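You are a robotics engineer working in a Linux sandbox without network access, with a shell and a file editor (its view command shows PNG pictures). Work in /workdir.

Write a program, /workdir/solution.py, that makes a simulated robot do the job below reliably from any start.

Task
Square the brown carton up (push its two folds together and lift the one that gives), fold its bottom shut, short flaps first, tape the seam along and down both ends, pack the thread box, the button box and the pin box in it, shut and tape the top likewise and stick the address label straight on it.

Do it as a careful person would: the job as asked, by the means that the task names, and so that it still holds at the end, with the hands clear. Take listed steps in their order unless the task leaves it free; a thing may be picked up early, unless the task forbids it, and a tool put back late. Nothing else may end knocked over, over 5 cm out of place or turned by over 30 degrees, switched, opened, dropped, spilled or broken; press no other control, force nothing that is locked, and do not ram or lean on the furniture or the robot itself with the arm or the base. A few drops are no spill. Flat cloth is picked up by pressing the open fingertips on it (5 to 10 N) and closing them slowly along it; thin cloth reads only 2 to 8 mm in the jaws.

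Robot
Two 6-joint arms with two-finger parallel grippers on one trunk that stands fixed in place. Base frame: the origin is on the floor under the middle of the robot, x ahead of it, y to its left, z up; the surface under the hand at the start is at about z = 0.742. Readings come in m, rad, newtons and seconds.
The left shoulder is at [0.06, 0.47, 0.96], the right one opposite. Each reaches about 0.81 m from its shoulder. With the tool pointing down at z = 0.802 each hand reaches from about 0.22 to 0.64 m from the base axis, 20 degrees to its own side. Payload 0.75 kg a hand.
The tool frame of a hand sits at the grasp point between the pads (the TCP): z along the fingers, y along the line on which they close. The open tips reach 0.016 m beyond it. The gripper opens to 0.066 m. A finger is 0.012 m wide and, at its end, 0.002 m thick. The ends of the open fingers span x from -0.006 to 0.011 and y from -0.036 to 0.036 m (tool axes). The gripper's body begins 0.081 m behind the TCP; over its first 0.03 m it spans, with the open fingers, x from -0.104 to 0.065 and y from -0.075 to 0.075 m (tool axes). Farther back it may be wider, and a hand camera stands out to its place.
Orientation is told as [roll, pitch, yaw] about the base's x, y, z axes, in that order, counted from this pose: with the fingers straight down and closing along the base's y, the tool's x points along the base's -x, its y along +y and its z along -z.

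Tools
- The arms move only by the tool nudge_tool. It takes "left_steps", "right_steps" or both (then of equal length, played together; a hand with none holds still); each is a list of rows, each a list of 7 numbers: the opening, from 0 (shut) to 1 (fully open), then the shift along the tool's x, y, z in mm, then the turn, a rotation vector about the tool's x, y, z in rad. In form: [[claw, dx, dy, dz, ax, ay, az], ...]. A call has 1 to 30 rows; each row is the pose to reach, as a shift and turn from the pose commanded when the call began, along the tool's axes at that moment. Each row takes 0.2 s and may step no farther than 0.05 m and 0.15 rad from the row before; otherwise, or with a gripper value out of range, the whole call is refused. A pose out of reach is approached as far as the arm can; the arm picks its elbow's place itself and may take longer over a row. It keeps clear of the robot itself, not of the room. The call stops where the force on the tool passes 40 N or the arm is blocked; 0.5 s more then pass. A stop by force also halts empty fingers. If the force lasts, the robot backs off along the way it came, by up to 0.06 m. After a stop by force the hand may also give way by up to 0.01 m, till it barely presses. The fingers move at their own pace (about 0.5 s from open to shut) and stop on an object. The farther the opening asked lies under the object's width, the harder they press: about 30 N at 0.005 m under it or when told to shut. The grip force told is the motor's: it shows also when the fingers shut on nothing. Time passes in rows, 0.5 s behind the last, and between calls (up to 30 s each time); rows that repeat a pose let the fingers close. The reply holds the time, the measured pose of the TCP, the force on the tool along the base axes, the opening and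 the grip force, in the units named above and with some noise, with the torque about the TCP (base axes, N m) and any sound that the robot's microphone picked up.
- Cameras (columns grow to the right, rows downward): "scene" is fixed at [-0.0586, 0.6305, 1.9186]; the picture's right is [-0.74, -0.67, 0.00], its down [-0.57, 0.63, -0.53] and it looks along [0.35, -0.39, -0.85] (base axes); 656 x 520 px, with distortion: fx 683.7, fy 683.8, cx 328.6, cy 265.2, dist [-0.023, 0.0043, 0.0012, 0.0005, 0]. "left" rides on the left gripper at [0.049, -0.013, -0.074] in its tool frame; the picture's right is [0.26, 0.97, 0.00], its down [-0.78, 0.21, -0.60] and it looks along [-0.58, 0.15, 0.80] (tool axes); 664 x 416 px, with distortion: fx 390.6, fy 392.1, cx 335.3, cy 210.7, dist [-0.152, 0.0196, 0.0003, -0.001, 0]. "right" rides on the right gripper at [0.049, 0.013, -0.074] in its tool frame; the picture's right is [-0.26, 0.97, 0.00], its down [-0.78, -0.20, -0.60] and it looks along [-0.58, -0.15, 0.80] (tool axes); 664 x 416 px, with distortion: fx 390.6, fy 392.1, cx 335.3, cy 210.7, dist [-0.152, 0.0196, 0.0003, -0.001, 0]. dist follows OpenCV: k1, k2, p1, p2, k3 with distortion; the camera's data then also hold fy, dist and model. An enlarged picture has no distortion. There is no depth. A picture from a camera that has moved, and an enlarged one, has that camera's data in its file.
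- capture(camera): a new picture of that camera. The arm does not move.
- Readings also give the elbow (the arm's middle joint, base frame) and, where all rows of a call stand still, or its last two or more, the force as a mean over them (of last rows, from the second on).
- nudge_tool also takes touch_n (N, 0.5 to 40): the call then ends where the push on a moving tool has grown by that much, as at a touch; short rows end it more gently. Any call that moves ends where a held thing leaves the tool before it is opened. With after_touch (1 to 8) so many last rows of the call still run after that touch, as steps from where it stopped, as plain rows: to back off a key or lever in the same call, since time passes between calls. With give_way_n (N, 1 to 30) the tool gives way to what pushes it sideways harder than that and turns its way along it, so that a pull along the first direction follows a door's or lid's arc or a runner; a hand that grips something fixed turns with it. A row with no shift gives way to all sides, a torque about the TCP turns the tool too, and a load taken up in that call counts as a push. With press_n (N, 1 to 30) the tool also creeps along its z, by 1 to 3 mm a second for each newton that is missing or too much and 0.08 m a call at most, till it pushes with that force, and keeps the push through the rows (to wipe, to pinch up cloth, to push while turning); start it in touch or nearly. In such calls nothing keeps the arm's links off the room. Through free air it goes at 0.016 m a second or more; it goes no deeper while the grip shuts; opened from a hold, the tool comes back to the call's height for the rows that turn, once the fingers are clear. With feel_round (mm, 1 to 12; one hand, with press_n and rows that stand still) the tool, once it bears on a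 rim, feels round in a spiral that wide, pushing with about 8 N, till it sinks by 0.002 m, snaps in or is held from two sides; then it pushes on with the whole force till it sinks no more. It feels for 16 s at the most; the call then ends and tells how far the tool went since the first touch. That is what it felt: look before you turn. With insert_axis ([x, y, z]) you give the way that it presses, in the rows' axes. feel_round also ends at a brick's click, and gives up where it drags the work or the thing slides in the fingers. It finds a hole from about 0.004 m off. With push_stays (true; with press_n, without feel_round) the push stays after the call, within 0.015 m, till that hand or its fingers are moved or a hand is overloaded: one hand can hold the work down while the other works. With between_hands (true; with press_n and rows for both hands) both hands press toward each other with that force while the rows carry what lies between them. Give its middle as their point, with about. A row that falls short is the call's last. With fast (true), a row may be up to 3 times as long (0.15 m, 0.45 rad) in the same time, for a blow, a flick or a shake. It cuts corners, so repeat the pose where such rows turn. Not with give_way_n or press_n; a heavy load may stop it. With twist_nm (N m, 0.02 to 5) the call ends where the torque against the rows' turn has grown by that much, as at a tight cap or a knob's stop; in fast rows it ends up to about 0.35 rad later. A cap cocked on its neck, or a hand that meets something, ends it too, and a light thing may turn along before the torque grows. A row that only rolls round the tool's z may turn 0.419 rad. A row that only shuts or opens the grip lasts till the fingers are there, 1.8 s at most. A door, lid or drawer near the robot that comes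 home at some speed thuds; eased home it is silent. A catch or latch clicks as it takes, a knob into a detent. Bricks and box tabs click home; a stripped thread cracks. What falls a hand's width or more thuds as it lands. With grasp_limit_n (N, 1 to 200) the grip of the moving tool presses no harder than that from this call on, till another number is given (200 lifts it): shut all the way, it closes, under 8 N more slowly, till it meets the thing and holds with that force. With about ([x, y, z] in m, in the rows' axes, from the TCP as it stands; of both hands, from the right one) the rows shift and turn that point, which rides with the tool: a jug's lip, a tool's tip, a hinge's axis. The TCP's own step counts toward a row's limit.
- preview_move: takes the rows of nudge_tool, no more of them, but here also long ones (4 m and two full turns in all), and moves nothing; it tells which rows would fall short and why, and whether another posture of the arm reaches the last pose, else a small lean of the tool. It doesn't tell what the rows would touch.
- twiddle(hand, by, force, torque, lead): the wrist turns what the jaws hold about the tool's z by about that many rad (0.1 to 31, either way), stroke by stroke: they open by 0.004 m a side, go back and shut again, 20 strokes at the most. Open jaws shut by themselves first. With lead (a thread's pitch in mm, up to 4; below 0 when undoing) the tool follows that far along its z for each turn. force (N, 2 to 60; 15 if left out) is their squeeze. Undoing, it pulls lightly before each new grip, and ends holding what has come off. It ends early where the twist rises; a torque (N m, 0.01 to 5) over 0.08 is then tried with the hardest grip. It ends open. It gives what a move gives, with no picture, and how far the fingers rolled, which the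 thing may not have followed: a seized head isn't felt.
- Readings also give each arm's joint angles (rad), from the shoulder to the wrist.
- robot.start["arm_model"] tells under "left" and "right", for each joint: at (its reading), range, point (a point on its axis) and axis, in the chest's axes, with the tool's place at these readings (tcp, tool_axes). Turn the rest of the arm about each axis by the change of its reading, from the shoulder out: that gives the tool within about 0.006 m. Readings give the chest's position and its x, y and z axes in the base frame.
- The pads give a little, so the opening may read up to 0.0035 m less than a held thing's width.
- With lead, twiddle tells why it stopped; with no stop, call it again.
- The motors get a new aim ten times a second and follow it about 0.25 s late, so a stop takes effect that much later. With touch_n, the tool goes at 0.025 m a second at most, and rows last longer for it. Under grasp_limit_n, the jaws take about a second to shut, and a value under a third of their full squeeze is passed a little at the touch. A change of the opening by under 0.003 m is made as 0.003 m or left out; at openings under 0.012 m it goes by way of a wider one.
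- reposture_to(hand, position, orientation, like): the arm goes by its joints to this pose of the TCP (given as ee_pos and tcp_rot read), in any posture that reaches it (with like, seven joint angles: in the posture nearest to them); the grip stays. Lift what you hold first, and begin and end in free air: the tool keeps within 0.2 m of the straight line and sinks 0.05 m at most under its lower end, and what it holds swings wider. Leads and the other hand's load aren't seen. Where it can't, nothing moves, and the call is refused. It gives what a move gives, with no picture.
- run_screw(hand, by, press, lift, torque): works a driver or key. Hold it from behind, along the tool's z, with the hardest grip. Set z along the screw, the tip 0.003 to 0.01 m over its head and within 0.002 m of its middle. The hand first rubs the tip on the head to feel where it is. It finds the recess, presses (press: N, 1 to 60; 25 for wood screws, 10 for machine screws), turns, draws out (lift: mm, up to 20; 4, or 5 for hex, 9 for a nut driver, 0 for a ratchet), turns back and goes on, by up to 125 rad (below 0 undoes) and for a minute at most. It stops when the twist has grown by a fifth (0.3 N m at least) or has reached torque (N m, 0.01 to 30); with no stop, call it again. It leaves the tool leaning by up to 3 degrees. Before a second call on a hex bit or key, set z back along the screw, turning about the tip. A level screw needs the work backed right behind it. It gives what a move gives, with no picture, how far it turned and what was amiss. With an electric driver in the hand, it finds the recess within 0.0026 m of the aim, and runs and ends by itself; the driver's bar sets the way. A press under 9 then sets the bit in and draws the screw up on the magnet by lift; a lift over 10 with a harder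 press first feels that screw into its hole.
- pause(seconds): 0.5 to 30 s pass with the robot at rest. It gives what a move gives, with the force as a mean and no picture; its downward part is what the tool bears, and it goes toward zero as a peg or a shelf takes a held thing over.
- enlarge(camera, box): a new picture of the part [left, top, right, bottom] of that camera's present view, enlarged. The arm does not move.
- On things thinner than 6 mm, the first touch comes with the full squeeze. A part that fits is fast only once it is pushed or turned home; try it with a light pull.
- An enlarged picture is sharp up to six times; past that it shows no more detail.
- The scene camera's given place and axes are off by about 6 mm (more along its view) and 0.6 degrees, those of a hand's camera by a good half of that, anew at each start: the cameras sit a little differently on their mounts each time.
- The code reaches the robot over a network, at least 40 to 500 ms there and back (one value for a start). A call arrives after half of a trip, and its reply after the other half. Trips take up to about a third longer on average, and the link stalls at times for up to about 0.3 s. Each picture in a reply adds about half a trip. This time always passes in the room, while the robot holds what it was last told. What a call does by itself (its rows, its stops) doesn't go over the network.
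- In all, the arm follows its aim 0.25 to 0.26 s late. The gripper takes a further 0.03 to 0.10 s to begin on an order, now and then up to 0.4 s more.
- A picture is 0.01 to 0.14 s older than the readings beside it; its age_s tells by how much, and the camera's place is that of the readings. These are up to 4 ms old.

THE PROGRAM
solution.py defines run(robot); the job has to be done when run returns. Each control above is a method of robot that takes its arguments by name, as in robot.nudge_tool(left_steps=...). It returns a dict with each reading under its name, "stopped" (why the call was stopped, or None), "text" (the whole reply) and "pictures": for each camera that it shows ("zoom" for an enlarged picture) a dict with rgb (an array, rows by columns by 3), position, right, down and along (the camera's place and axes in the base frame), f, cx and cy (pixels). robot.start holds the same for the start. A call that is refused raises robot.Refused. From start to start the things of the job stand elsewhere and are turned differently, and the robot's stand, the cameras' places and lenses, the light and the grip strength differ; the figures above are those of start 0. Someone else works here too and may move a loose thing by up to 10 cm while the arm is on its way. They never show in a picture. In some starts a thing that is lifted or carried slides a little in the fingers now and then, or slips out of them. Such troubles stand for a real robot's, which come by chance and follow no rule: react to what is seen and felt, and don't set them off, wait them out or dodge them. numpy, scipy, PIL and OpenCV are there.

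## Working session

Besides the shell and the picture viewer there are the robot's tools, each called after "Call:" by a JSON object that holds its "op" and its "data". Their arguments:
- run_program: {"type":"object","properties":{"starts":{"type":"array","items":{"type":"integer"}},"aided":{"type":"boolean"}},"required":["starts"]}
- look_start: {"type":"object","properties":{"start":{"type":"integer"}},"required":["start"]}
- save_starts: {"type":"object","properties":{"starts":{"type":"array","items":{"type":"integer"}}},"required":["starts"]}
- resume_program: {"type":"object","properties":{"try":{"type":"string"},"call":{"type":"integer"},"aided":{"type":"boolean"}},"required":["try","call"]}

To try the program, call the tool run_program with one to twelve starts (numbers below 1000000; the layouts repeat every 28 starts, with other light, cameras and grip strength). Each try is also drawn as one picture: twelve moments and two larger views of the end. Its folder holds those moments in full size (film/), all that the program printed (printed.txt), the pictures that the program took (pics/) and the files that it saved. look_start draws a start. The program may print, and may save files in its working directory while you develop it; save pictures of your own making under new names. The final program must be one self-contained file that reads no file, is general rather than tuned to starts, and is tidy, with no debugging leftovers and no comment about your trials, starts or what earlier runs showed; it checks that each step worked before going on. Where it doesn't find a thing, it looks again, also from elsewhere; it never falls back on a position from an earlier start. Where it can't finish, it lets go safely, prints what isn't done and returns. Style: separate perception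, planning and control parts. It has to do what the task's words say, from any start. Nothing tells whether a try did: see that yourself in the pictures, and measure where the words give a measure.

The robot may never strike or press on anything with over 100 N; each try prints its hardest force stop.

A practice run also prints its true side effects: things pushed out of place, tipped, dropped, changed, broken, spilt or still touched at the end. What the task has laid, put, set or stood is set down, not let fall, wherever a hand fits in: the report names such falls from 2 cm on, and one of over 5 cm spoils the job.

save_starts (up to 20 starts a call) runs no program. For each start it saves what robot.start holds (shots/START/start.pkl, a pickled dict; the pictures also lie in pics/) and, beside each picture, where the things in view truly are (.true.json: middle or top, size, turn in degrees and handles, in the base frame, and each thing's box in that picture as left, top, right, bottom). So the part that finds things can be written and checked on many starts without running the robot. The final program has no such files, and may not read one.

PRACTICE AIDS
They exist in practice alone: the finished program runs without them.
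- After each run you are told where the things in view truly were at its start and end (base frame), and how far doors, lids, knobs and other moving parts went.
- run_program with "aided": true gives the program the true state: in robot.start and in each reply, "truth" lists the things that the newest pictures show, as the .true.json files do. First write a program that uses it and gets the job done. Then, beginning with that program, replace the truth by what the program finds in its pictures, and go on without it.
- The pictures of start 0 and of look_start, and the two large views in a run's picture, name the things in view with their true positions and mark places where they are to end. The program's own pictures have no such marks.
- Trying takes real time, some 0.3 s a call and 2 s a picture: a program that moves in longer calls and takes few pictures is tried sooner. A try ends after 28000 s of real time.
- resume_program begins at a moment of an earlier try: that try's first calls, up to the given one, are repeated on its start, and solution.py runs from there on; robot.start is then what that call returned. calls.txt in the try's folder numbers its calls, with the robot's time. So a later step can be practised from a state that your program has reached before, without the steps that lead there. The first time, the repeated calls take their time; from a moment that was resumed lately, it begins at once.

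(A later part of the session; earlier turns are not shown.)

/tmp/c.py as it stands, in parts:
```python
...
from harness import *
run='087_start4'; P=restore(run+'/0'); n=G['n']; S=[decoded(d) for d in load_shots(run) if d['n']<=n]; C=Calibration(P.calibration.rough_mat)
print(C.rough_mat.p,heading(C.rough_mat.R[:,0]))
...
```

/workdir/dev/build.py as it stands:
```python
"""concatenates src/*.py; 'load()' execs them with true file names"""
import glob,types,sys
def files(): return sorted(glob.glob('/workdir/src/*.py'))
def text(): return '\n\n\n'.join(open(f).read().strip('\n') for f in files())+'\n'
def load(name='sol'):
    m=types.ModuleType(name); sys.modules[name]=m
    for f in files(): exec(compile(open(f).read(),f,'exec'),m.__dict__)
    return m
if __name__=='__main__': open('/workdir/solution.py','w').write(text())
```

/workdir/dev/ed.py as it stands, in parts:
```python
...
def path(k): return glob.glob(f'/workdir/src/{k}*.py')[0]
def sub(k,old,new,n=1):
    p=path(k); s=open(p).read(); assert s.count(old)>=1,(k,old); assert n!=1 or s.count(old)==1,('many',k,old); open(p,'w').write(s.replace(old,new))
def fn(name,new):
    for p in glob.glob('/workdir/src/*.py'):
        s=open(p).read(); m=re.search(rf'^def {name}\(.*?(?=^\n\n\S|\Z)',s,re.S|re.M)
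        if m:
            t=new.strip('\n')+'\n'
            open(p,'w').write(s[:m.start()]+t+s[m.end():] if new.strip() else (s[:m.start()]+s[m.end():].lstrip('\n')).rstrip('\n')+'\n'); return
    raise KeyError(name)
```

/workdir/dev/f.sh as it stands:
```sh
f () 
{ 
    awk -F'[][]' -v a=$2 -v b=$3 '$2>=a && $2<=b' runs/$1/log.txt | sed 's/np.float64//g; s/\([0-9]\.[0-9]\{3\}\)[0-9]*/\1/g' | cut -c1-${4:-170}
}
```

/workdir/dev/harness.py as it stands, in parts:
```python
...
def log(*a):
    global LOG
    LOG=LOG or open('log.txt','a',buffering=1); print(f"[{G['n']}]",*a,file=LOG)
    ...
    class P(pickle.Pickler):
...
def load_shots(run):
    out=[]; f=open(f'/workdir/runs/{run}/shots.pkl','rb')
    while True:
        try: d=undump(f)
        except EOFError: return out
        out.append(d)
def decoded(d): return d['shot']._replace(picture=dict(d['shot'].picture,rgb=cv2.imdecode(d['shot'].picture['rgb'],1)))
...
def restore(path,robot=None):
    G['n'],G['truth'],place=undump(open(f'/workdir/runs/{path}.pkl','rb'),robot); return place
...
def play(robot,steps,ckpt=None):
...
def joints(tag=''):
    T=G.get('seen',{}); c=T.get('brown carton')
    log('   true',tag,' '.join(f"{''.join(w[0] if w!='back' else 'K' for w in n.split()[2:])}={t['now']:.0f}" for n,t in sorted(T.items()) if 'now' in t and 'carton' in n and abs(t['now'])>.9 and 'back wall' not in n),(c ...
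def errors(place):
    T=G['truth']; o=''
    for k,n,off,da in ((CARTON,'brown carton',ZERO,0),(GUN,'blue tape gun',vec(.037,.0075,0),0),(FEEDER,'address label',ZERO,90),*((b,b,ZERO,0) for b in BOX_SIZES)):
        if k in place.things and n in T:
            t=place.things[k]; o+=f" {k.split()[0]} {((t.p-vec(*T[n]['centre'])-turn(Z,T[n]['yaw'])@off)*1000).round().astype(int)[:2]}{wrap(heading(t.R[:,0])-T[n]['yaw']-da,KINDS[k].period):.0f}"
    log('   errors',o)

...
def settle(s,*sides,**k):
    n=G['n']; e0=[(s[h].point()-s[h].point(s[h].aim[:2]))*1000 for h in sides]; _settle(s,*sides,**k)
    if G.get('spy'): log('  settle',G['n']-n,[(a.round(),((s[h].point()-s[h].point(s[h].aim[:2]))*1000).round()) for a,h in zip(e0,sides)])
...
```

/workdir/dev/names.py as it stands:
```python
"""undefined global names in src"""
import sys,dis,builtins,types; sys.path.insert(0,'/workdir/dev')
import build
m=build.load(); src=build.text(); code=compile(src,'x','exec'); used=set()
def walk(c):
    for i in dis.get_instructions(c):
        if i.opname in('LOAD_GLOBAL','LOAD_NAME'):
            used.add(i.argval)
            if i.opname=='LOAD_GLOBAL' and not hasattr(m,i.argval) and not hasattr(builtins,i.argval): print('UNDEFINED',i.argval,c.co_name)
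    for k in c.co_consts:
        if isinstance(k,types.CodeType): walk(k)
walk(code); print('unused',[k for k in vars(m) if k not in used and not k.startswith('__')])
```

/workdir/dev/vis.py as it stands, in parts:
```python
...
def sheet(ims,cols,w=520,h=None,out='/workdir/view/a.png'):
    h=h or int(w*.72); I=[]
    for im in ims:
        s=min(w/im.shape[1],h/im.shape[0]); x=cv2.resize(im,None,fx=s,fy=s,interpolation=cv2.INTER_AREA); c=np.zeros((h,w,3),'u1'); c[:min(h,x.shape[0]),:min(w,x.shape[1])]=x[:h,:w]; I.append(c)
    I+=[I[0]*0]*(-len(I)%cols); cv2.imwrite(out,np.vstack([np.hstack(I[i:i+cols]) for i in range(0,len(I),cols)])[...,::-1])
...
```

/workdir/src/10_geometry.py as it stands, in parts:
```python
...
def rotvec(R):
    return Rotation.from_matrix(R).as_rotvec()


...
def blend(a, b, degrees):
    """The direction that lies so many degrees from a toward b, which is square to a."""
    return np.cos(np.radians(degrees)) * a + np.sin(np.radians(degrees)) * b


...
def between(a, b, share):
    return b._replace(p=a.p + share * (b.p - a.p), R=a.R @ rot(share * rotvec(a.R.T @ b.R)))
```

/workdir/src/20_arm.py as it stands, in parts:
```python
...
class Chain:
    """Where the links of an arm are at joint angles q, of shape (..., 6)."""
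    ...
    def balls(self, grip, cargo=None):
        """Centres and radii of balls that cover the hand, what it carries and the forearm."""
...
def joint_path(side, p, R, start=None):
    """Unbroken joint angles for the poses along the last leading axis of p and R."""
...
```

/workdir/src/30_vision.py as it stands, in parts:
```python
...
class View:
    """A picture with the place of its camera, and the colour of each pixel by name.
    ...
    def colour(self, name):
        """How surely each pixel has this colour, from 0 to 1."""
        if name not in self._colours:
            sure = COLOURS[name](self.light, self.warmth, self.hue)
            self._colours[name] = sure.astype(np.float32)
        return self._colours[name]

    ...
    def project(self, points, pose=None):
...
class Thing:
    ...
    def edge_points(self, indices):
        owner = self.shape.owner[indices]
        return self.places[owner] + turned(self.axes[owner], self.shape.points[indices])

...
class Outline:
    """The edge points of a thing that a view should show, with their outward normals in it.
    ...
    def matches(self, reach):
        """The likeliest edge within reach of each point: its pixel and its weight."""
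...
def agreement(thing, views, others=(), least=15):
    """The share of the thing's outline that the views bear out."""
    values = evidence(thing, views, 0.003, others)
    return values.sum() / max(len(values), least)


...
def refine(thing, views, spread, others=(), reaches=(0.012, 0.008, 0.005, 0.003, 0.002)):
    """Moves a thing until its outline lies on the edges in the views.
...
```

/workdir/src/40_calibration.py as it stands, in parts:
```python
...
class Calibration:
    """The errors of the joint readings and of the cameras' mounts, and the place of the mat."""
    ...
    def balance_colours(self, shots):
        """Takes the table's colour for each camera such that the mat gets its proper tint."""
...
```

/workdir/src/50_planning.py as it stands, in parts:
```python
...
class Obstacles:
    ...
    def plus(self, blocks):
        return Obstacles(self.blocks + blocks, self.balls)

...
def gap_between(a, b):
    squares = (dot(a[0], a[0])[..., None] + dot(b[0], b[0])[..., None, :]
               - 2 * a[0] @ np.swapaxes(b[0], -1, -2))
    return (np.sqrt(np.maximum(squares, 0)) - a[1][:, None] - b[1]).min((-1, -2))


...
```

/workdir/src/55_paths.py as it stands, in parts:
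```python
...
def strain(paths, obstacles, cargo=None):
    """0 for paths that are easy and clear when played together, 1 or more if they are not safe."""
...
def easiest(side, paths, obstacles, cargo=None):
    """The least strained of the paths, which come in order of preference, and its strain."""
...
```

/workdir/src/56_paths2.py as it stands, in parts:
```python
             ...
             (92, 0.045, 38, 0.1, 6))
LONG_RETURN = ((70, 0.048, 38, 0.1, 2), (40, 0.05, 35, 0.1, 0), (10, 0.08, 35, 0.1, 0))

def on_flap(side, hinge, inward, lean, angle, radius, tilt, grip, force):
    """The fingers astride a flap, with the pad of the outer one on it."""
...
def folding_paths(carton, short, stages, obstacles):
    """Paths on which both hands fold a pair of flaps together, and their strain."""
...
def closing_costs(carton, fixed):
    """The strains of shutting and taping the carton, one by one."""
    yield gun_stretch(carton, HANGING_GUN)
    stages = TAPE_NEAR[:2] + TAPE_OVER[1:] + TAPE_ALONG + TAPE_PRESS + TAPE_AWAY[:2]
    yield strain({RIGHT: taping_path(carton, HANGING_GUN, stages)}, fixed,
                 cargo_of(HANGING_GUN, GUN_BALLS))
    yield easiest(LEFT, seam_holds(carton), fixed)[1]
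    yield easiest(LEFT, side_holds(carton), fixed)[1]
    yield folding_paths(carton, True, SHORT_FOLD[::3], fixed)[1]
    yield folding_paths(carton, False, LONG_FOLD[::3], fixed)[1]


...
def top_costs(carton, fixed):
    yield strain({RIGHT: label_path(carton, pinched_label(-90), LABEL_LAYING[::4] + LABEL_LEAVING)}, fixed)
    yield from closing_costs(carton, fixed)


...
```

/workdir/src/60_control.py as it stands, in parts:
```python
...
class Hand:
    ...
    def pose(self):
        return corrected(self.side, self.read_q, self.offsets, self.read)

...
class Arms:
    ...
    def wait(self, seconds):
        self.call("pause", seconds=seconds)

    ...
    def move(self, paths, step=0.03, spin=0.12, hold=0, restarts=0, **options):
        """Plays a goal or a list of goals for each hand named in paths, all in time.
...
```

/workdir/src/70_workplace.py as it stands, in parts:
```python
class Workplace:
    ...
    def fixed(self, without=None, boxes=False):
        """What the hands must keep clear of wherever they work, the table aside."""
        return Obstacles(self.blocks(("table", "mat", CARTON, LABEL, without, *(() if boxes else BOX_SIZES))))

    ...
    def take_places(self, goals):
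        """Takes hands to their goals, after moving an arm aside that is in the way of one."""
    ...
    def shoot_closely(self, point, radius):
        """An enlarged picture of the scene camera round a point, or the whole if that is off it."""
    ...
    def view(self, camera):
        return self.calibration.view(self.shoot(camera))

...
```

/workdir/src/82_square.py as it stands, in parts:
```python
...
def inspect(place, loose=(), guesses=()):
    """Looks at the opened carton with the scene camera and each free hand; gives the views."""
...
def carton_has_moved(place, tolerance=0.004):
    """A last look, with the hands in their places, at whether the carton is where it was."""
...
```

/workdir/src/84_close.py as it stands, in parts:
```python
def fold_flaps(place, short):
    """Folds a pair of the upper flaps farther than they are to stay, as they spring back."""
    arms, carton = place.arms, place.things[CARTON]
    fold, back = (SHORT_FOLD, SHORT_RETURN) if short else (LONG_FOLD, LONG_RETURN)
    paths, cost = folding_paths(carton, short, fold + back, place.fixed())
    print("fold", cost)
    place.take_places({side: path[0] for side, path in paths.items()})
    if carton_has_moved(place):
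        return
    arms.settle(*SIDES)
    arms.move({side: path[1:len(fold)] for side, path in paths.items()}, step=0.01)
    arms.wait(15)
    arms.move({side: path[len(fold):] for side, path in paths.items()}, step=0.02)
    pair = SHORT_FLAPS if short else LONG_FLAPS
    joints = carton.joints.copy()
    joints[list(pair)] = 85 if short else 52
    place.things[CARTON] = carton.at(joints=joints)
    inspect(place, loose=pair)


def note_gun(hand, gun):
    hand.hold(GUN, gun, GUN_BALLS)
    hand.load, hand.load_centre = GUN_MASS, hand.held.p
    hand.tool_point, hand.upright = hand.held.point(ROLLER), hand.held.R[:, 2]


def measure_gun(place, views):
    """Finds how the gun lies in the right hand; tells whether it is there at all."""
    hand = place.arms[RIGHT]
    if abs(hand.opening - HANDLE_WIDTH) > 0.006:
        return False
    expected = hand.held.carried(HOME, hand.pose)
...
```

```bash
cd /workdir; . dev/f.sh; f 087_start2 395 459 200; echo ------; f 087_start7 515 562 200; cat dev/shots.py
```

```text
[407] track [ 0.425 -0.072  0.792] -27 [91.  1.  0. -1.  0.] 0.69
[407]    true (array([ 0.427, -0.072,  0.792]), -27.0) fbf=90 lbf=90 lw=90 rw=90 ([0.459, -0.008, 0.792], -27.0, 90)
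[407] closing place [ 0.425 -0.072  0.792] -27 [ 0.425 -0.07   0.792] -27 0.03 0.02
[407] CKPT 8 t=918 real=798 cpu=35
[407] fold 0.028
[412] track [ 0.425 -0.072  0.792] -27 [90.  1. -0. -1. -0.] 0.58
[412]    true (array([ 0.427, -0.072,  0.792]), -27.0) fbf=90 lbf=90 lw=90 rbf=90 rw=90 ([0.459, -0.008, 0.792], -27.0, 90)
[423] track [ 0.426 -0.074  0.792] -27 [91.  1. 80. -1. 82.] 0.82
[423]    true (array([ 0.428, -0.074,  0.792]), -28.0) Kbf=90 lbf=90 ltf=84 lw=90 rtf=83 rw=90 ([0.461, -0.01, 0.792], -28.0, 90)
[423] fold 0.329
[428] track [ 0.426 -0.075  0.792] -27 [91.  1. 81. -0. 85.] 0.82
[428]    true (array([ 0.428, -0.074,  0.792]), -28.0) Kbf=90 fbf=90 ltf=84 lw=90 rbf=90 rtf=83 rw=90 ([0.461, -0.01, 0.792], -28.0, 90)
[432] !! stopped in row 18 (right hand): the force on the tool passed its limit at 42 N (the readings are from after the stop); the commanded pose is now the measured one
[432] Trying again, as stopped in row 18 (right hand): the force on the tool passed its limit at 42 N (the readings are from after the stop); the commanded pose is now the measured one.
[434] !! stopped in row 2 (right hand): the held thing left the tool; the commanded pose is now the measured one
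[439] spot [ 0.457 -0.039  0.792] -29 1.0 0.83
[446] track [ 0.454 -0.037  0.792] -28 [91.  5. 82. 39. 83.] 0.86
[446]    true (array([ 0.456, -0.038,  0.792]), -28.0) Kbf=90 Ktf=5 fbf=90 ftf=39 lbf=90 ltf=86 lw=90 rtf=85 rw=90 ([0.49, 0.026, 0.792], -28.0, 90)
[446] fold 0.382
[451] track [ 0.455 -0.038  0.792] -28 [91.  5. 83. 39. 86.] 0.87
[451]    true (array([ 0.456, -0.038,  0.792]), -28.0) Kbf=90 Ktf=5 fbf=90 ftf=39 ltf=86 lw=90 rbf=90 rtf=85 rw=90 ([0.49, 0.026, 0.792], -28.0, 90)
[452] !! stopped in row 18 (right hand): the force on the tool passed its limit at 40 N (the readings are from after the stop); the commanded pose is now the measured one
[452] Trying again, as stopped in row 18 (right hand): the force on the tool passed its limit at 40 N (the readings are from after the stop); the commanded pose is now the measured one.
[459] spot [0.495 0.022 0.792] -27 1.0 0.82
------
[526] track [ 0.456 -0.056  0.792] -19 [91.  0. 25. -1. 56.] 0.84
[526]    true (array([ 0.456, -0.054,  0.792]), -18.0) Kbf=90 lbf=90 ltf=59 lw=89 rtf=26 rw=89 ([0.478, 0.015, 0.792], -18.0, 90)
[526] closing place [ 0.456 -0.056  0.792] -19 [ 0.455 -0.055  0.792] -18 0.63 0.67
[526] fold 3.036
[531] track [ 0.457 -0.056  0.792] -18 [91.  0. 25. -0. 55.] 0.83
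[531]    true (array([ 0.456, -0.054,  0.792]), -18.0) Kbf=90 fbf=90 ltf=59 lw=89 rbf=90 rtf=26 rw=89 ([0.478, 0.015, 0.792], -18.0, 90)
[535] !! stopped in row 20 (right hand): the force on the tool passed its limit at 40 N (the readings are from after the stop); the commanded pose is now the measured one
[535] Trying again, as stopped in row 20 (right hand): the force on the tool passed its limit at 40 N (the readings are from after the stop); the commanded pose is now the measured one.
[542] spot [ 0.418 -0.036  0.792] -19 1.0 0.78
[549] track [ 0.417 -0.036  0.792] -19 [91. -0.  8. -1. 55.] 0.83
[549]    true (array([ 0.418, -0.033,  0.792]), -19.0) Kbf=90 lbf=90 ltf=59 lw=89 rtf=7 rw=89 ([0.44, 0.035, 0.792], -19.0, 90)
[549] closing place [ 0.417 -0.036  0.792] -19 [ 0.455 -0.055  0.792] -18 4.1 0.67
[554] track [ 0.417 -0.036  0.792] -19 [91.  4.  7. -0. 56.] 0.89
[554]    true (array([ 0.418, -0.033,  0.792]), -19.0) Kbf=90 fbf=90 ltf=59 lw=89 rbf=90 rtf=7 rw=89 ([0.44, 0.035, 0.792], -19.0, 90)
import sys; sys.path.insert(0,'/workdir/dev')
from harness import *
from vis import sheet
run=sys.argv[1]; ns=[int(a) for a in sys.argv[3:]]
S=[d for d in load_shots(run) if d['n'] in ns]
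sheet([decoded(d).picture['rgb'] for d in S],int(sys.argv[2]),w=500)
print([(d['n'],d['shot'].camera) for d in S])
```

```bash
cd /workdir; . dev/f.sh; f 087_start7 440 526 200 | grep -v '^\[[0-9]*\]    true'; python3 dev/shots.py 087_start2 3 426 427 428 449 450 451
```

```text
[446] track [ 0.455 -0.053  0.792] -18 [91. -1.  0.  0. -1.] 0.78
[446] closing place [ 0.455 -0.053  0.792] -18 [ 0.455 -0.055  0.792] -18 0.63 0.67
[446] CKPT 8 t=891 real=784 cpu=46
[446] fold 3.066
[451] track [ 0.455 -0.054  0.792] -18 [91.  0.  1.  0. -2.] 0.78
[453] !! stopped in row 22 (right hand): the force on the tool passed its limit at 40 N (the readings are from after the stop); the commanded pose is now the measured one
[453] Trying again, as stopped in row 22 (right hand): the force on the tool passed its limit at 40 N (the readings are from after the stop); the commanded pose is now the measured one.
[456] !! stopped in row 3 (right hand): the held thing left the tool; the commanded pose is now the measured one
[460] spot [ 0.458 -0.039  0.792] -18 1.0 0.7
[468] track [ 0.459 -0.039  0.792] -18 [91.  0. 31. -0. 56.] 0.82
[468] closing place [ 0.459 -0.039  0.792] -18 [ 0.455 -0.055  0.792] -18 1.3 0.67
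[473] track [ 0.458 -0.039  0.792] -18 [91.  1. 24.  1. 56.] 0.81
[484] track [ 0.455 -0.055  0.792] -19 [91. -0. 25. -1. 56.] 0.85
[484] closing place [ 0.455 -0.055  0.792] -19 [ 0.455 -0.055  0.792] -18 0.68 0.67
[484] fold 2.789
[489] track [ 0.455 -0.055  0.792] -19 [91.  0. 25. -0. 55.] 0.84
[493] !! stopped in row 22 (right hand): the force on the tool passed its limit at 51 N (the readings are from after the stop); the commanded pose is now the measured one
[493] Trying again, as stopped in row 22 (right hand): the force on the tool passed its limit at 51 N (the readings are from after the stop); the commanded pose is now the measured one.
[494] !! stopped in row 2 (right hand): the held thing left the tool; the commanded pose is now the measured one
[500] spot [ 0.443 -0.029  0.792] -17 1.0 0.84
[508] track [ 0.442 -0.028  0.792] -17 [91.  0. 25. -2. 55.] 0.87
[508] closing place [ 0.442 -0.028  0.792] -17 [ 0.455 -0.055  0.792] -18 1.81 0.67
[513] track [ 0.442 -0.028  0.792] -17 [91.  1. 23. -1. 56.] 0.89
[526] track [ 0.456 -0.056  0.792] -19 [91.  0. 25. -1. 56.] 0.84
[526] closing place [ 0.456 -0.056  0.792] -19 [ 0.455 -0.055  0.792] -18 0.63 0.67
[526] fold 3.036
[(426, 'scene'), (427, 'left'), (428, 'right'), (449, 'scene'), (450, 'left'), (451, 'right')]
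```

View /workdir/view/a.png

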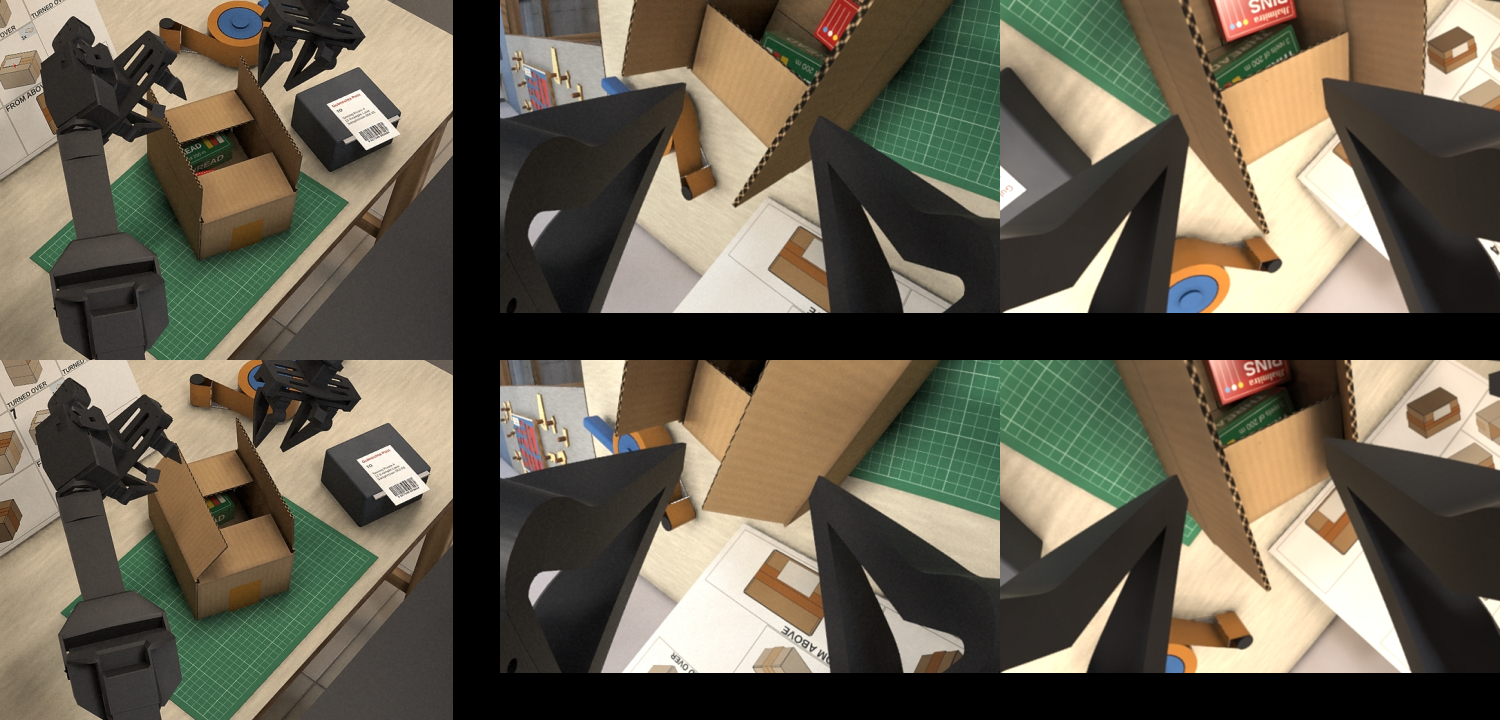

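```bash
cd /workdir; cat > solution.py <<'E'
import sys; sys.path.insert(0,'/workdir/dev')
from harness import *
def exp(place):
    arms=place.arms
    fold_flaps(place,True)
    carton=place.things[CARTON]
    fold=LONG_FOLD[:3]+((8,0.05,30,.7,1.3),(16,0.05,30,.7,2.6),(25,.05,30,.7,4),(32,.05,32,.63,4.3),(39,.05,34,.56,4.7),(45,.05,35,.5,5),(57,.049,36,.4,5))
    paths,cost=folding_paths(carton,False,LONG_FOLD+LONG_RETURN,place.fixed())
    place.take_places({side: path[0] for side, path in paths.items()})
    carton_has_moved(place)
    arms.settle(*SIDES)
    arms.move({side: path[1:3] for side, path in paths.items()}, step=0.01)
    for i in (2,3,4):
        for sh in (.34,.67,1):
            arms.move({s: between(p[i],p[i+1],sh)._replace(push=p[i].push+sh*(p[i+1].push-p[i].push)) for s,p in paths.items()},step=.01)
            place.shoot_closely(carton.top,.14); joints(f'{i} {sh}')
            log('    ',[((carton.R.T@(arms[s].pose[0]-arms[s].aim.p))*1000).round() for s in SIDES],[(carton.R.T@arms[s].force).round() for s in SIDES])
def run(robot): play(robot,[exp],'087_start2/8')
E
python3 dev/names.py
```

```text
unused ['least_squares', 'slope', 'NEUTRAL', 'run']
```

Call:
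{"op": "resume_program", "data": {"try": "087_start2", "call": 407, "aided": true}}

```text
start 2: the program ran to its end; ended at 995 s after 43 calls; force stops 0; side effects: pc carton back top is still touched; pc carton front top is still touched; picture: runs/089_start2/film.png
truly, at the start (base frame, m): brown carton middle [0.421, 0.041, 0.744], turned -80.0 degrees; thread box middle [0.337, 0.316, 0.757], turned -84.0 degrees; brown carton inside top [0.38, 0.034, 0.815], turned -80.0 degrees; button box middle [0.55, 0.295, 0.756], turned 119.0 degrees; pin box middle [0.445, 0.33, 0.753], turned -145.0 degrees; address label middle [0.318, -0.278, 0.815], turned -110.0 degrees; brown carton back bottom flap middle [0.363, -0.111, 0.753], turned to 0.0 degrees (shut 90.0, open 0.0); brown carton back wall middle [0.445, -0.097, 0.753], turned to 178.0 degrees (shut 90.0, open 0.0); brown carton front bottom flap middle [0.339, 0.026, 0.744], turned to 0.0 degrees (shut 90.0, open 0.0); brown carton left bottom flap middle [0.337, 0.057, 0.75], turned to 0.0 degrees (shut 90.0, open 0.0); brown carton left wall middle [0.416, 0.07, 0.75], turned to 2.0 degrees (shut 90.0, open 0.0); label feeder middle [0.349, -0.289, 0.777], turned -110.0 degrees; brown carton back top flap middle [0.528, -0.083, 0.753], turned to 0.0 degrees (shut 90.0, open 0.0); brown carton left top flap middle [0.495, 0.084, 0.75], turned to 0.0 degrees (shut 90.0, open 0.0); brown carton front top flap middle [0.504, 0.055, 0.744], turned to 0.0 degrees (shut 90.0, open 0.0); blue tape gun middle [0.59, -0.372, 0.769], turned 73.0 degrees
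truly, at the end (base frame, m): brown carton middle [0.463, -0.007, 0.792], turned -28.0 degrees; thread box middle [0.491, -0.091, 0.766], turned -107.0 degrees; brown carton inside top [0.43, -0.071, 0.75], turned -28.0 degrees; button box middle [0.381, -0.018, 0.765], turned 62.0 degrees; pin box middle [0.446, -0.043, 0.763], turned -118.0 degrees; address label middle [0.318, -0.278, 0.815], turned -110.0 degrees; brown carton front top flap middle [0.448, -0.036, 0.856], turned to 63.6 degrees (shut 90.0, open 0.0); brown carton back top flap middle [0.411, -0.107, 0.857], turned to 62.0 degrees (shut 90.0, open 0.0); brown carton right top flap middle [0.489, -0.102, 0.837], turned to 87.8 degrees (shut 90.0, open 0.0); brown carton left top flap middle [0.371, -0.04, 0.837], turned to 87.9 degrees (shut 90.0, open 0.0); brown carton back wall middle [0.397, -0.135, 0.792], turned to 90.3 degrees (shut 90.0, open 0.0); brown carton right wall middle [0.52, -0.119, 0.792], turned to 89.7 degrees (shut 90.0, open 0.0); brown carton back bottom flap middle [0.413, -0.103, 0.744], turned to 90.1 degrees (shut 90.0, open 0.0); brown carton left wall middle [0.34, -0.024, 0.792], turned to 89.7 degrees (shut 90.0, open 0.0); brown carton right bottom flap middle [0.488, -0.102, 0.747], turned to 89.7 degrees (shut 90.0, open 0.0); label feeder middle [0.349, -0.289, 0.777], turned -110.0 degrees
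truly, parts that move: brown carton back bottom flap turns from 90 (shut) to 0 (open) degrees: 0 at the start, 0 to 90.3 on the way, 90.1 at the end; brown carton back wall turns from 90 (shut) to 0 (open) degrees: 178 at the start, 45 to 178 on the way, 90.3 at the end; brown carton front bottom flap turns from 90 (shut) to 0 (open) degrees: 0 at the start, 0 to 90.3 on the way, 90.1 at the end; brown carton left bottom flap turns from 90 (shut) to 0 (open) degrees: 0 at the start, 0 to 143.8 on the way, 89.8 at the end; brown carton left wall turns from 90 (shut) to 0 (open) degrees: 2 at the start, 2 to 135 on the way, 89.7 at the end; brown carton back top flap turns from 90 (shut) to 0 (open) degrees: 0 at the start, 0 to 62 on the way, 62 at the end; brown carton left top flap turns from 90 (shut) to 0 (open) degrees: 0 at the start, -0.9 to 139.7 on the way, 87.9 at the end; brown carton front top flap turns from 90 (shut) to 0 (open) degrees: 0 at the start, -0.8 to 63.6 on the way, 63.6 at the end
```

```bash
cd /workdir; . dev/f.sh; f 089_start2 405 460 200; ls runs/087_start2; sed -n 428,433p runs/087_start2/calls.txt | cut -c1-300; grep -i 'hardest' -r runs/087_start2/*.txt | head
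```

```text
[407] fold 0.028
[412] track [ 0.425 -0.072  0.792] -27 [90.  0. -0. -1. -0.] 0.57
[412]    true (array([ 0.427, -0.072,  0.792]), -27.0) fbf=90 lbf=90 lw=90 rbf=90 rw=90 ([0.459, -0.008, 0.792], -27.0, 90)
[423] track [ 0.425 -0.074  0.792] -28 [91.  1. 80. -1. 82.] 0.82
[423]    true (array([ 0.426, -0.074,  0.792]), -28.0) Kbf=90 lbf=90 ltf=84 lw=90 rtf=83 rw=90 ([0.46, -0.01, 0.792], -28.0, 90)
[428] track [ 0.425 -0.075  0.792] -28 [90.  1. 81. -0. 85.] 0.81
[428]    true (array([ 0.426, -0.074,  0.792]), -28.0) Kbf=90 fbf=90 ltf=84 lw=90 rbf=90 rtf=83 rw=90 ([0.46, -0.01, 0.792], -28.0, 90)
[434]    true 2 0.34 Kbf=90 Ktf=7 fbf=90 ftf=5 ltf=84 lw=90 rbf=90 rtf=83 rw=90 ([0.46, -0.011, 0.792], -28.0, 90)
[434]      [array([3., 5., 2.]), array([ 0., -1.,  2.])] [array([2., 3., 3.]), array([ -4., -14.,   1.])]
[436]    true 2 0.67 Kbf=90 Ktf=13 fbf=90 ftf=10 ltf=84 lw=90 rbf=90 rtf=83 rw=90 ([0.46, -0.01, 0.792], -28.0, 90)
[436]      [array([4., 7., 3.]), array([ 0., -2.,  2.])] [array([3., 5., 5.]), array([ -5., -15.,   4.])]
[438]    true 2 1 Kbf=90 Ktf=21 fbf=90 ftf=15 ltf=84 lw=90 rbf=90 rtf=83 rw=90 ([0.46, -0.01, 0.792], -28.0, 90)
[438]      [array([ 4., 10.,  3.]), array([ 0., -3.,  2.])] [array([-11.,  10.,   3.]), array([ -5., -16.,   3.])]
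[440]    true 3 0.34 Kbf=90 Ktf=27 fbf=90 ftf=28 ltf=84 lw=90 rbf=90 rtf=84 rw=90 ([0.462, -0.007, 0.792], -27.0, 90)
[440]      [array([6., 8., 4.]), array([ 1., -0.,  3.])] [array([-17.,   9.,   2.]), array([ 0., -3.,  9.])]
[442]    true 3 0.67 Kbf=90 Ktf=33 fbf=90 ftf=32 ltf=85 lw=90 rbf=90 rtf=85 rw=90 ([0.462, -0.007, 0.792], -27.0, 90)
[442]      [array([7., 9., 6.]), array([1., 1., 5.])] [array([-14.,   8.,   6.]), array([ 0., -1.,  8.])]
[444]    true 3 1 Kbf=90 Ktf=39 fbf=90 ftf=37 ltf=86 lw=90 rbf=90 rtf=86 rw=90 ([0.462, -0.007, 0.792], -27.0, 90)
[444]      [array([7., 8., 8.]), array([1., 2., 6.])] [array([-7.,  6.,  6.]), array([ 1.,  1., 10.])]
[446]    true 4 0.34 Kbf=90 Ktf=47 fbf=90 ftf=45 ltf=86 lw=90 rbf=90 rtf=87 rw=90 ([0.463, -0.007, 0.792], -28.0, 90)
[446]      [array([7., 9., 9.]), array([1., 2., 5.])] [array([5., 3., 8.]), array([ 1.,  1., 10.])]
[448]    true 4 0.67 Kbf=90 Ktf=54 fbf=90 ftf=53 ltf=87 lw=90 rbf=90 rtf=87 rw=90 ([0.463, -0.007, 0.792], -28.0, 90)
[448]      [array([7., 5., 9.]), array([1., 4., 8.])] [array([-0.,  3.,  9.]), array([1., 3., 9.])]
[450]    true 4 1 Kbf=90 Ktf=62 fbf=90 ftf=64 ltf=88 lw=90 rbf=90 rtf=88 rw=90 ([0.463, -0.007, 0.792], -28.0, 90)
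[450]      [array([6., 4., 8.]), array([1., 4., 8.])] [array([ 6., -0.,  8.]), array([ 2.,  2., 10.])]
[450] CKPT exp t=994 real=679 cpu=3
0.pkl
1.pkl
2.pkl
3.pkl
4.pkl
5.pkl
6.pkl
7.pkl
8.pkl
calls.txt
film
film.png
log.txt
moves.pkl
pics
printed.txt
shots.pkl
solution.py
trouble.pkl
428 973.8 s capture
429 975.2 s nudge_tool
430 976.2 s nudge_tool
431 977.3 s nudge_tool
432 981.7 s nudge_tool
433 982.9 s nudge_tool
```

```bash
cd /workdir; cat > /tmp/f7.py <<'E'
import sys; sys.path.insert(0,'/workdir/dev')
from harness import *
p=restore('087_start7/8'); c=p.things[CARTON]; fx=p.fixed()
print([round(float(x),2) for x in top_costs(c,p.fixed(without=GUN))])
for st in (SHORT_FOLD[::3],SHORT_FOLD,SHORT_FOLD+SHORT_RETURN):
    paths,cost=folding_paths(c,True,st,fx)
    q={s:joint_path(s,np.array([g.p for g in paths[s]]),np.array([g.R for g in paths[s]])) for s in SIDES}
    b=[Chain(s,q[s]).balls(.7) for s in SIDES]
    print(round(cost,2),[round(strain({s:paths[s]},fx),2) for s in SIDES],(gap_between(*b)*1000).round())
    b=[[Chain(s,q[s][i]).balls(paths[s][i].grip) for s in SIDES] for i in range(len(st))]
    print('   true grips',np.round([gap_between(*x)*1000 for x in b]))
    for s in SIDES: print('  ',s,(c.R.T@(paths[s][3].p-c.top)).round(3),(c.R.T@paths[s][3].R[:,2]).round(2),(c.R.T@paths[s][0].R[:,2]).round(2),q[s][:,2].min().round(2))
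E
python3 /tmp/f7.py
```

```text
[0.0, 0.07, 0.0, 0.0, 0.0, 0.08, 0.02]
0.08 [np.float64(0.0), np.float64(0.0)] [95. 31.  7. 42.]
   true grips [95. 31.  7. 42.]
   left [-0.091  0.023 -0.021] [ 0.21  0.   -0.98] [ 0.37  0.   -0.93] 1.1
   right [ 0.088  0.031 -0.021] [-0.04  0.41 -0.91] [-0.07  0.56 -0.82] 0.76
3.07 [np.float64(0.0), np.float64(0.0)] [ 87.  82.  55.  24.  -8. -15.   1.  18.  17.  35.]
   true grips [ 87.  82.  55.  24.  -8. -15.   1.  18.  17.  35.]
   left [-0.07   0.023  0.07 ] [ 0.37  0.   -0.93] [ 0.37  0.   -0.93] 1.01
   right [0.064 0.031 0.065] [-0.09  0.43 -0.9 ] [ 0.    0.52 -0.86] 0.75
3.07 [np.float64(0.0), np.float64(0.0)] [ 87.  82.  55.  24.  -8. -15.   1.  18.  17.  35.  17.  18.  23.  19.  27.]
   true grips [ 87.  82.  55.  24.  -8. -15.   1.  18.  17.  35.  17.  18.  23.  19.  27.]
   left [-0.07   0.023  0.07 ] [ 0.37  0.   -0.93] [ 0.37  0.   -0.93] 1.01
   right [0.064 0.031 0.065] [-0.09  0.43 -0.9 ] [ 0.    0.52 -0.86] 0.75
```

```bash
cd /workdir; cp -r src bak/src_d; cat dev/ed.py; cat > /tmp/e1.py <<'E'
import sys; sys.path.insert(0,'/workdir/dev')
from ed import *
fn('easiest','''def easiest(side, paths, obstacles, cargo=None, beside=None):
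    """The least strained of the paths, which come in order of preference, and its strain.

    beside is the path that the other hand follows at the same time.
    """
    best, least, other = None, np.inf, {OTHER[side]: beside} if beside else {}
    for rank, path in enumerate(paths):
        if 0.02 * rank >= least:
            break
        cost = strain({side: path, **other}, obstacles, cargo) + 0.02 * rank
        if cost < least:
            best, least = path, cost
    return best, least
''')
fn('folding_paths','''def flap_of(side, short):
    return (SHORT_FLAPS if short else LONG_FLAPS)[side == LEFT]


def flap_paths(side, carton, short, stages):
    """Paths on which a hand can fold its flap on from where that stands."""
    sign = 1 if side == LEFT else -1
    if short:
        inward, across = sign * carton.u, blend(carton.u, carton.v, carton.corner_angle)
        middle = carton.top - (LENGTH + CARD) / 2 * inward - SHORT_FLAP_DROP * Z
        hinges = [middle + aside * across for aside in (0.02, 0.035, 0.005)]
        leans = (0, -11, 11) if side == LEFT else (-11, 0, -22)
    else:
        inward = -sign * carton.v
        hinges = [carton.top - (WIDTH + CARD) / 2 * inward]
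        leans = (-22, -11, -33, 0) if side == LEFT else (0, 11, -11)
    rest = carton.joints[flap_of(side, short)]
    rest -= np.clip(rest, -6, 8)
    for flatter, hinge, lean in itertools.product((0, 0.6), hinges, leans):
        yield [on_flap(side, hinge, inward, lean, max(angle, min(angle, 0) + rest) if angle >= 0
                       else angle + rest, radius, tilt + flatter * tilt * short * (angle < 100), grip, force)
               for angle, radius, tilt, grip, force in stages]


def folding_paths(carton, short, stages, obstacles):
    """Paths on which both hands fold a pair of flaps together, and their strain."""
    paths = {}
    if short:
        blocks = carton.blocks()
        obstacles = obstacles.plus([blocks[3 + flap]._replace(half=blocks[3 + flap].half - 0.014)
                                    for flap in LONG_FLAPS])
    for side in (RIGHT, LEFT):
        paths[side] = easiest(side, flap_paths(side, carton, short, stages), obstacles,
                              beside=paths.get(RIGHT))[0]
    return paths, strain(paths, obstacles)
''')
sub('56','''max(angle, min(angle, 0) + rest) if angle >= 0
                       else angle + rest''','''max(angle, rest) if angle >= 0
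                       else angle + rest''')
sub('56','''    yield folding_paths(carton, True, SHORT_FOLD[::3], fixed)[1]
''','''    yield folding_paths(carton, True, SHORT_FOLD, fixed)[1]
''')
fn('fold_flaps','''def fold_flaps(place, short):
    """Folds a pair of the upper flaps farther than they are to stay, as they spring back.

    The two pushes balance as long as the flaps stand alike; if they do not, the one that is
    ahead is folded first and pressed down, which holds the carton for the other.
    """
    arms, carton = place.arms, place.things[CARTON]
    fold, back = (SHORT_FOLD, SHORT_RETURN) if short else (LONG_FOLD, LONG_RETURN)
    paths, cost = folding_paths(carton, short, fold + back, place.fixed())
    print("fold", cost)
    place.take_places({side: path[0] for side, path in paths.items()})
    if carton_has_moved(place):
        return
    arms.settle(*SIDES)
    angles = {side: carton.joints[flap_of(side, short)] for side in SIDES}
    ahead, first = max(SIDES, key=angles.get), 1
    if angles[ahead] - angles[OTHER[ahead]] > 15:
        arms.move({side: path[first:TOUCHING] for side, path in paths.items()}, step=0.01)
        level = paths[ahead][LEVELLED - 1]
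        arms.move({ahead: paths[ahead][TOUCHING:LEVELLED] + [level.by(push=2 * level.push)]}, step=0.01)
        arms.move({OTHER[ahead]: paths[OTHER[ahead]][TOUCHING:LEVELLED]}, step=0.01)
        first = LEVELLED - 1
    arms.move({side: path[first:len(fold)] for side, path in paths.items()}, step=0.01)
    arms.wait(15)
    arms.move({side: path[len(fold):] for side, path in paths.items()}, step=0.02)
    pair = SHORT_FLAPS if short else LONG_FLAPS
    joints = carton.joints.copy()
    joints[list(pair)] = 85 if short else 52
    place.things[CARTON] = carton.at(joints=joints)
    inspect(place, loose=pair)
''')
sub('56','''LONG_RETURN = (''','''TOUCHING, LEVELLED = 3, 7  # how many of the stages of a fold it takes to get so far
LONG_RETURN = (''')
E
python3 /tmp/e1.py; python3 /tmp/f7.py
```

```text
"""sub(file, old, new); fn(file, name, newsrc) replaces a top-level def"""
import re,glob
def path(k): return glob.glob(f'/workdir/src/{k}*.py')[0]
def sub(k,old,new,n=1):
    p=path(k); s=open(p).read(); assert s.count(old)>=1,(k,old); assert n!=1 or s.count(old)==1,('many',k,old); open(p,'w').write(s.replace(old,new))
def fn(name,new):
    for p in glob.glob('/workdir/src/*.py'):
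        s=open(p).read(); m=re.search(rf'^def {name}\(.*?(?=^\n\n\S|\Z)',s,re.S|re.M)
        if m:
            t=new.strip('\n')+'\n'
            open(p,'w').write(s[:m.start()]+t+s[m.end():] if new.strip() else (s[:m.start()]+s[m.end():].lstrip('\n')).rstrip('\n')+'\n'); return
    raise KeyError(name)
[0.0, 0.07, 0.0, 0.0, 0.0, 0.01, 0.02]
0.08 [np.float64(0.0), np.float64(0.0)] [95. 31.  7. 42.]
   true grips [95. 31.  7. 42.]
   left [-0.091  0.023 -0.021] [ 0.21  0.   -0.98] [ 0.37  0.   -0.93] 1.1
   right [ 0.088  0.031 -0.021] [-0.04  0.41 -0.91] [-0.07  0.56 -0.82] 0.76
0.01 [np.float64(0.0), np.float64(0.0)] [112. 108.  83.  55.  22.  14.  30.  18.  17.  35.]
   true grips [112. 108.  83.  55.  22.  14.  30.  18.  17.  35.]
   left [-0.076  0.023  0.073] [ 0.58  0.   -0.82] [ 0.58  0.   -0.82] 1.11
   right [0.064 0.031 0.065] [-0.09  0.43 -0.9 ] [ 0.    0.52 -0.86] 0.75
0.01 [np.float64(0.0), np.float64(0.0)] [112. 108.  83.  55.  22.  14.  30.  18.  17.  35.  17.  18.  52.  48.  55.]
   true grips [112. 108.  83.  55.  22.  14.  30.  18.  17.  35.  17.  18.  52.  48.  55.]
   left [-0.076  0.023  0.073] [ 0.58  0.   -0.82] [ 0.58  0.   -0.82] 1.11
   right [0.064 0.031 0.065] [-0.09  0.43 -0.9 ] [ 0.    0.52 -0.86] 0.75
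```

```bash
cd /workdir; cat /tmp/c.py | head -40; cat > /tmp/c4.py <<'E'
import sys; sys.path.insert(0,'/workdir/dev')
from harness import *
from vis import sheet
S=load_shots('087_start4'); p=restore('087_start4/0'); cal=p.calibration
shots=[decoded(d) for d in S[:18]]
print(cal.table_colours, cal.rough_mat.p, cal.mat.p, cal.errors[24:].round(4))
ims=[]
for sh in shots[:2]:
    v0=View(sh.picture,sh.balls); v=cal.view(sh)
    print(v0.table_colour)
    im=sh.picture['rgb'].copy()
    for m,col,vv in ((cal.rough_mat,(255,0,0),v0),(cal.mat,(0,0,255),v)):
        for px in vv.project(m.edge_points(slice(None))).round().astype(int): cv2.circle(im,tuple(map(int,px)),1,col,-1)
    ims+= [im, np.dstack([v.colour('green'),v0.colour('green'),v.hidden]).__mul__(255).astype(np.uint8)]
sheet(ims,2,w=656)
E
python3 /tmp/c4.py
```

```text
import sys; sys.path.insert(0,'/workdir/dev')
from harness import *
run='087_start4'; P=restore(run+'/0'); n=G['n']; S=[decoded(d) for d in load_shots(run) if d['n']<=n]; C=Calibration(P.calibration.rough_mat)
print(C.rough_mat.p,heading(C.rough_mat.R[:,0]))
C.balance_colours(S); views=[C.view(s) for s in S]
seen=[refine(C.mat,[v],(0.03,0.03,0.01,2,2,5),reaches=(0.05,0.03,0.015,0.008,0.004)) for v in views]
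print([(s.p[:2].round(3).tolist(),round(float(agreement(s,[v])),2)) for s,v in zip(seen,views)][:4])
for reach,slack in ((0.004,3.0),(0.006,1.5),(0.003,0.7)):
    O=[Outline(m,v) for m,v in zip(seen,views)]
    mi=C._solve(S,O,reach,slack); print(reach,[(len(m),np.percentile(m,[10,50,90]).round(1).tolist()) for m in mi[:2]],np.round(C.errors/C.SPREAD,1)[24:])
    seen=[C.mat]*len(S)
    for s,v in zip(S,views): v.position,v.axes=C.pose(s)
print(S[0].picture['position'],S[0].picture['f'],S[1].picture['f'])
{'left': array([5.3711, 5.3775, 5.2188], dtype=float32), 'right': array([5.1939, 5.1512, 5.0484], dtype=float32), 'scene': array([5.5389, 5.4986, 5.3573], dtype=float32)} [ 0.478 -0.01   0.742] [0.4624 0.0027 0.742 ] [ 0.     -0.0013 -0.0026  0.0056 -0.0012 -0.0018 -0.0156  0.0127  0.01  ]
[5.5669 5.5228 5.3908]
[5.5252 5.4644 5.3196]
```

View /workdir/view/a.png

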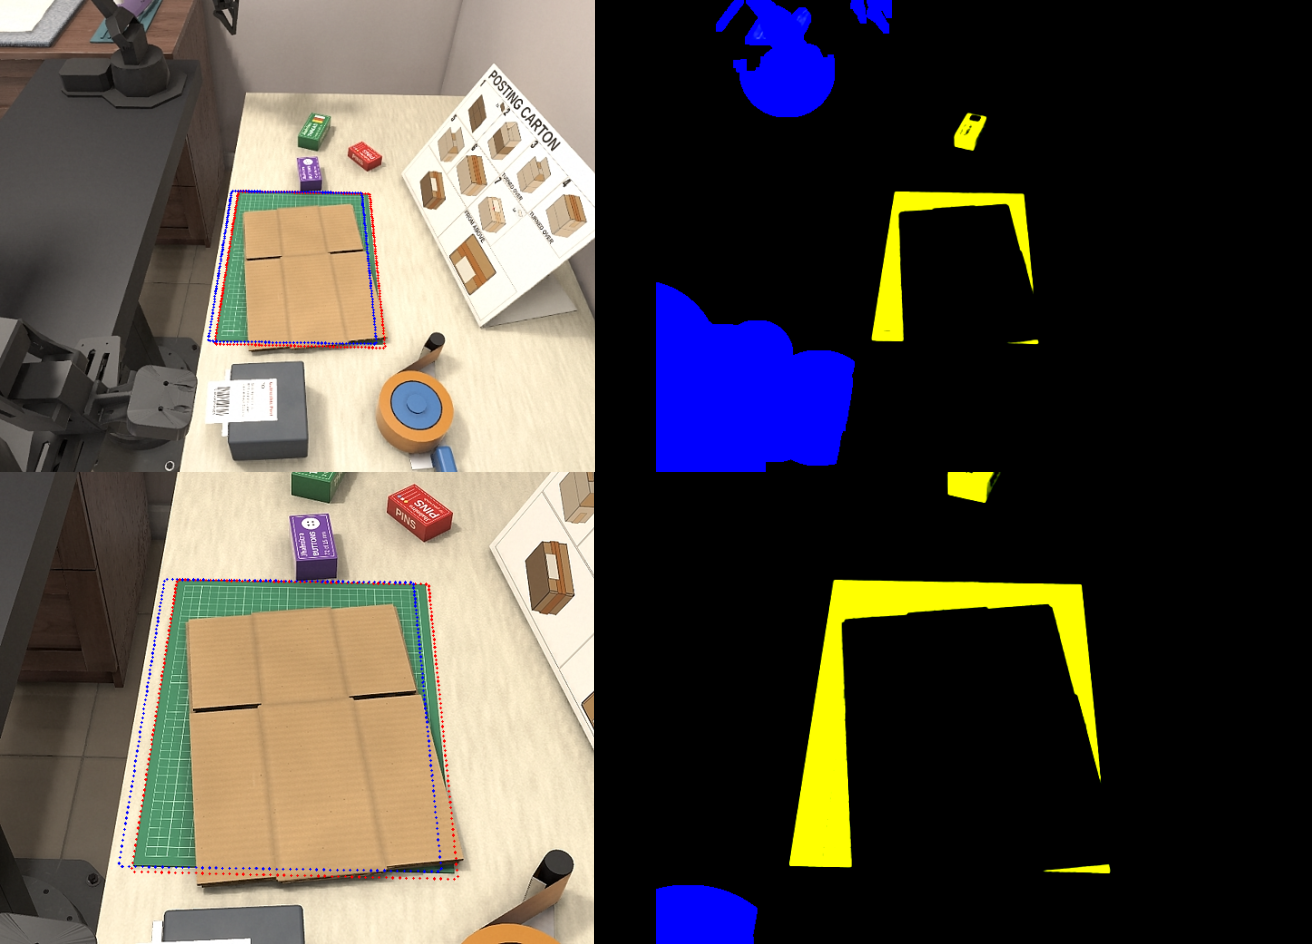

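```bash
cd /workdir; cat > /tmp/c5.py <<'E'
import sys; sys.path.insert(0,'/workdir/dev')
from harness import *
run='087_start4'; P=restore(run+'/0'); n=G['n']; S=[decoded(d) for d in load_shots(run) if d['n']<=n]; C=Calibration(P.calibration.rough_mat)
C.balance_colours(S); views=[C.view(s) for s in S]
R=(0.05,0.03,0.015,0.008,0.004)
for v in views[:2]:
  for k in range(0,6):
    m=refine(C.mat,[v],(0.03,0.03,0.01,2,2,5),reaches=R[:k]); o=Outline(m,v); f,w=o.matches(R[min(k,4)])
    print(k,m.p.round(3),np.degrees(rotvec(m.R)).round(1),len(o.index),(w>.4).sum(),round(float(agreement(m,[v])),2))
E
python3 /tmp/c5.py
```

```text
0 [ 0.478 -0.01   0.742] [ 0.   0.  -0.8] 222 166 0.58
1 [ 0.477 -0.004  0.738] [-0.4  0.  -0.6] 222 169 0.76
2 [ 0.477 -0.002  0.736] [-0.4  0.1 -0.7] 126 73 0.6
3 [ 0.477 -0.001  0.736] [ 0.  -0.  -0.7] 0 0 0.0
4 [ 0.478 -0.01   0.742] [ 0.   0.  -0.8] 222 152 0.58
5 [0.476 0.001 0.733] [-0.5  0.1 -0.7] 0 0 0.0
0 [ 0.478 -0.01   0.742] [ 0.   0.  -0.8] 222 174 0.59
1 [ 0.477 -0.004  0.738] [-0.4  0.  -0.7] 222 175 0.8
2 [ 0.477 -0.002  0.736] [-0.4  0.1 -0.7] 124 76 0.62
3 [ 0.477 -0.001  0.736] [ 0.1 -0.  -0.8] 0 0 0.0
4 [ 0.478 -0.01   0.742] [ 0.   0.  -0.8] 222 156 0.59
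5 [0.477 0.    0.733] [-0.4  0.1 -0.7] 0 0 0.0
```

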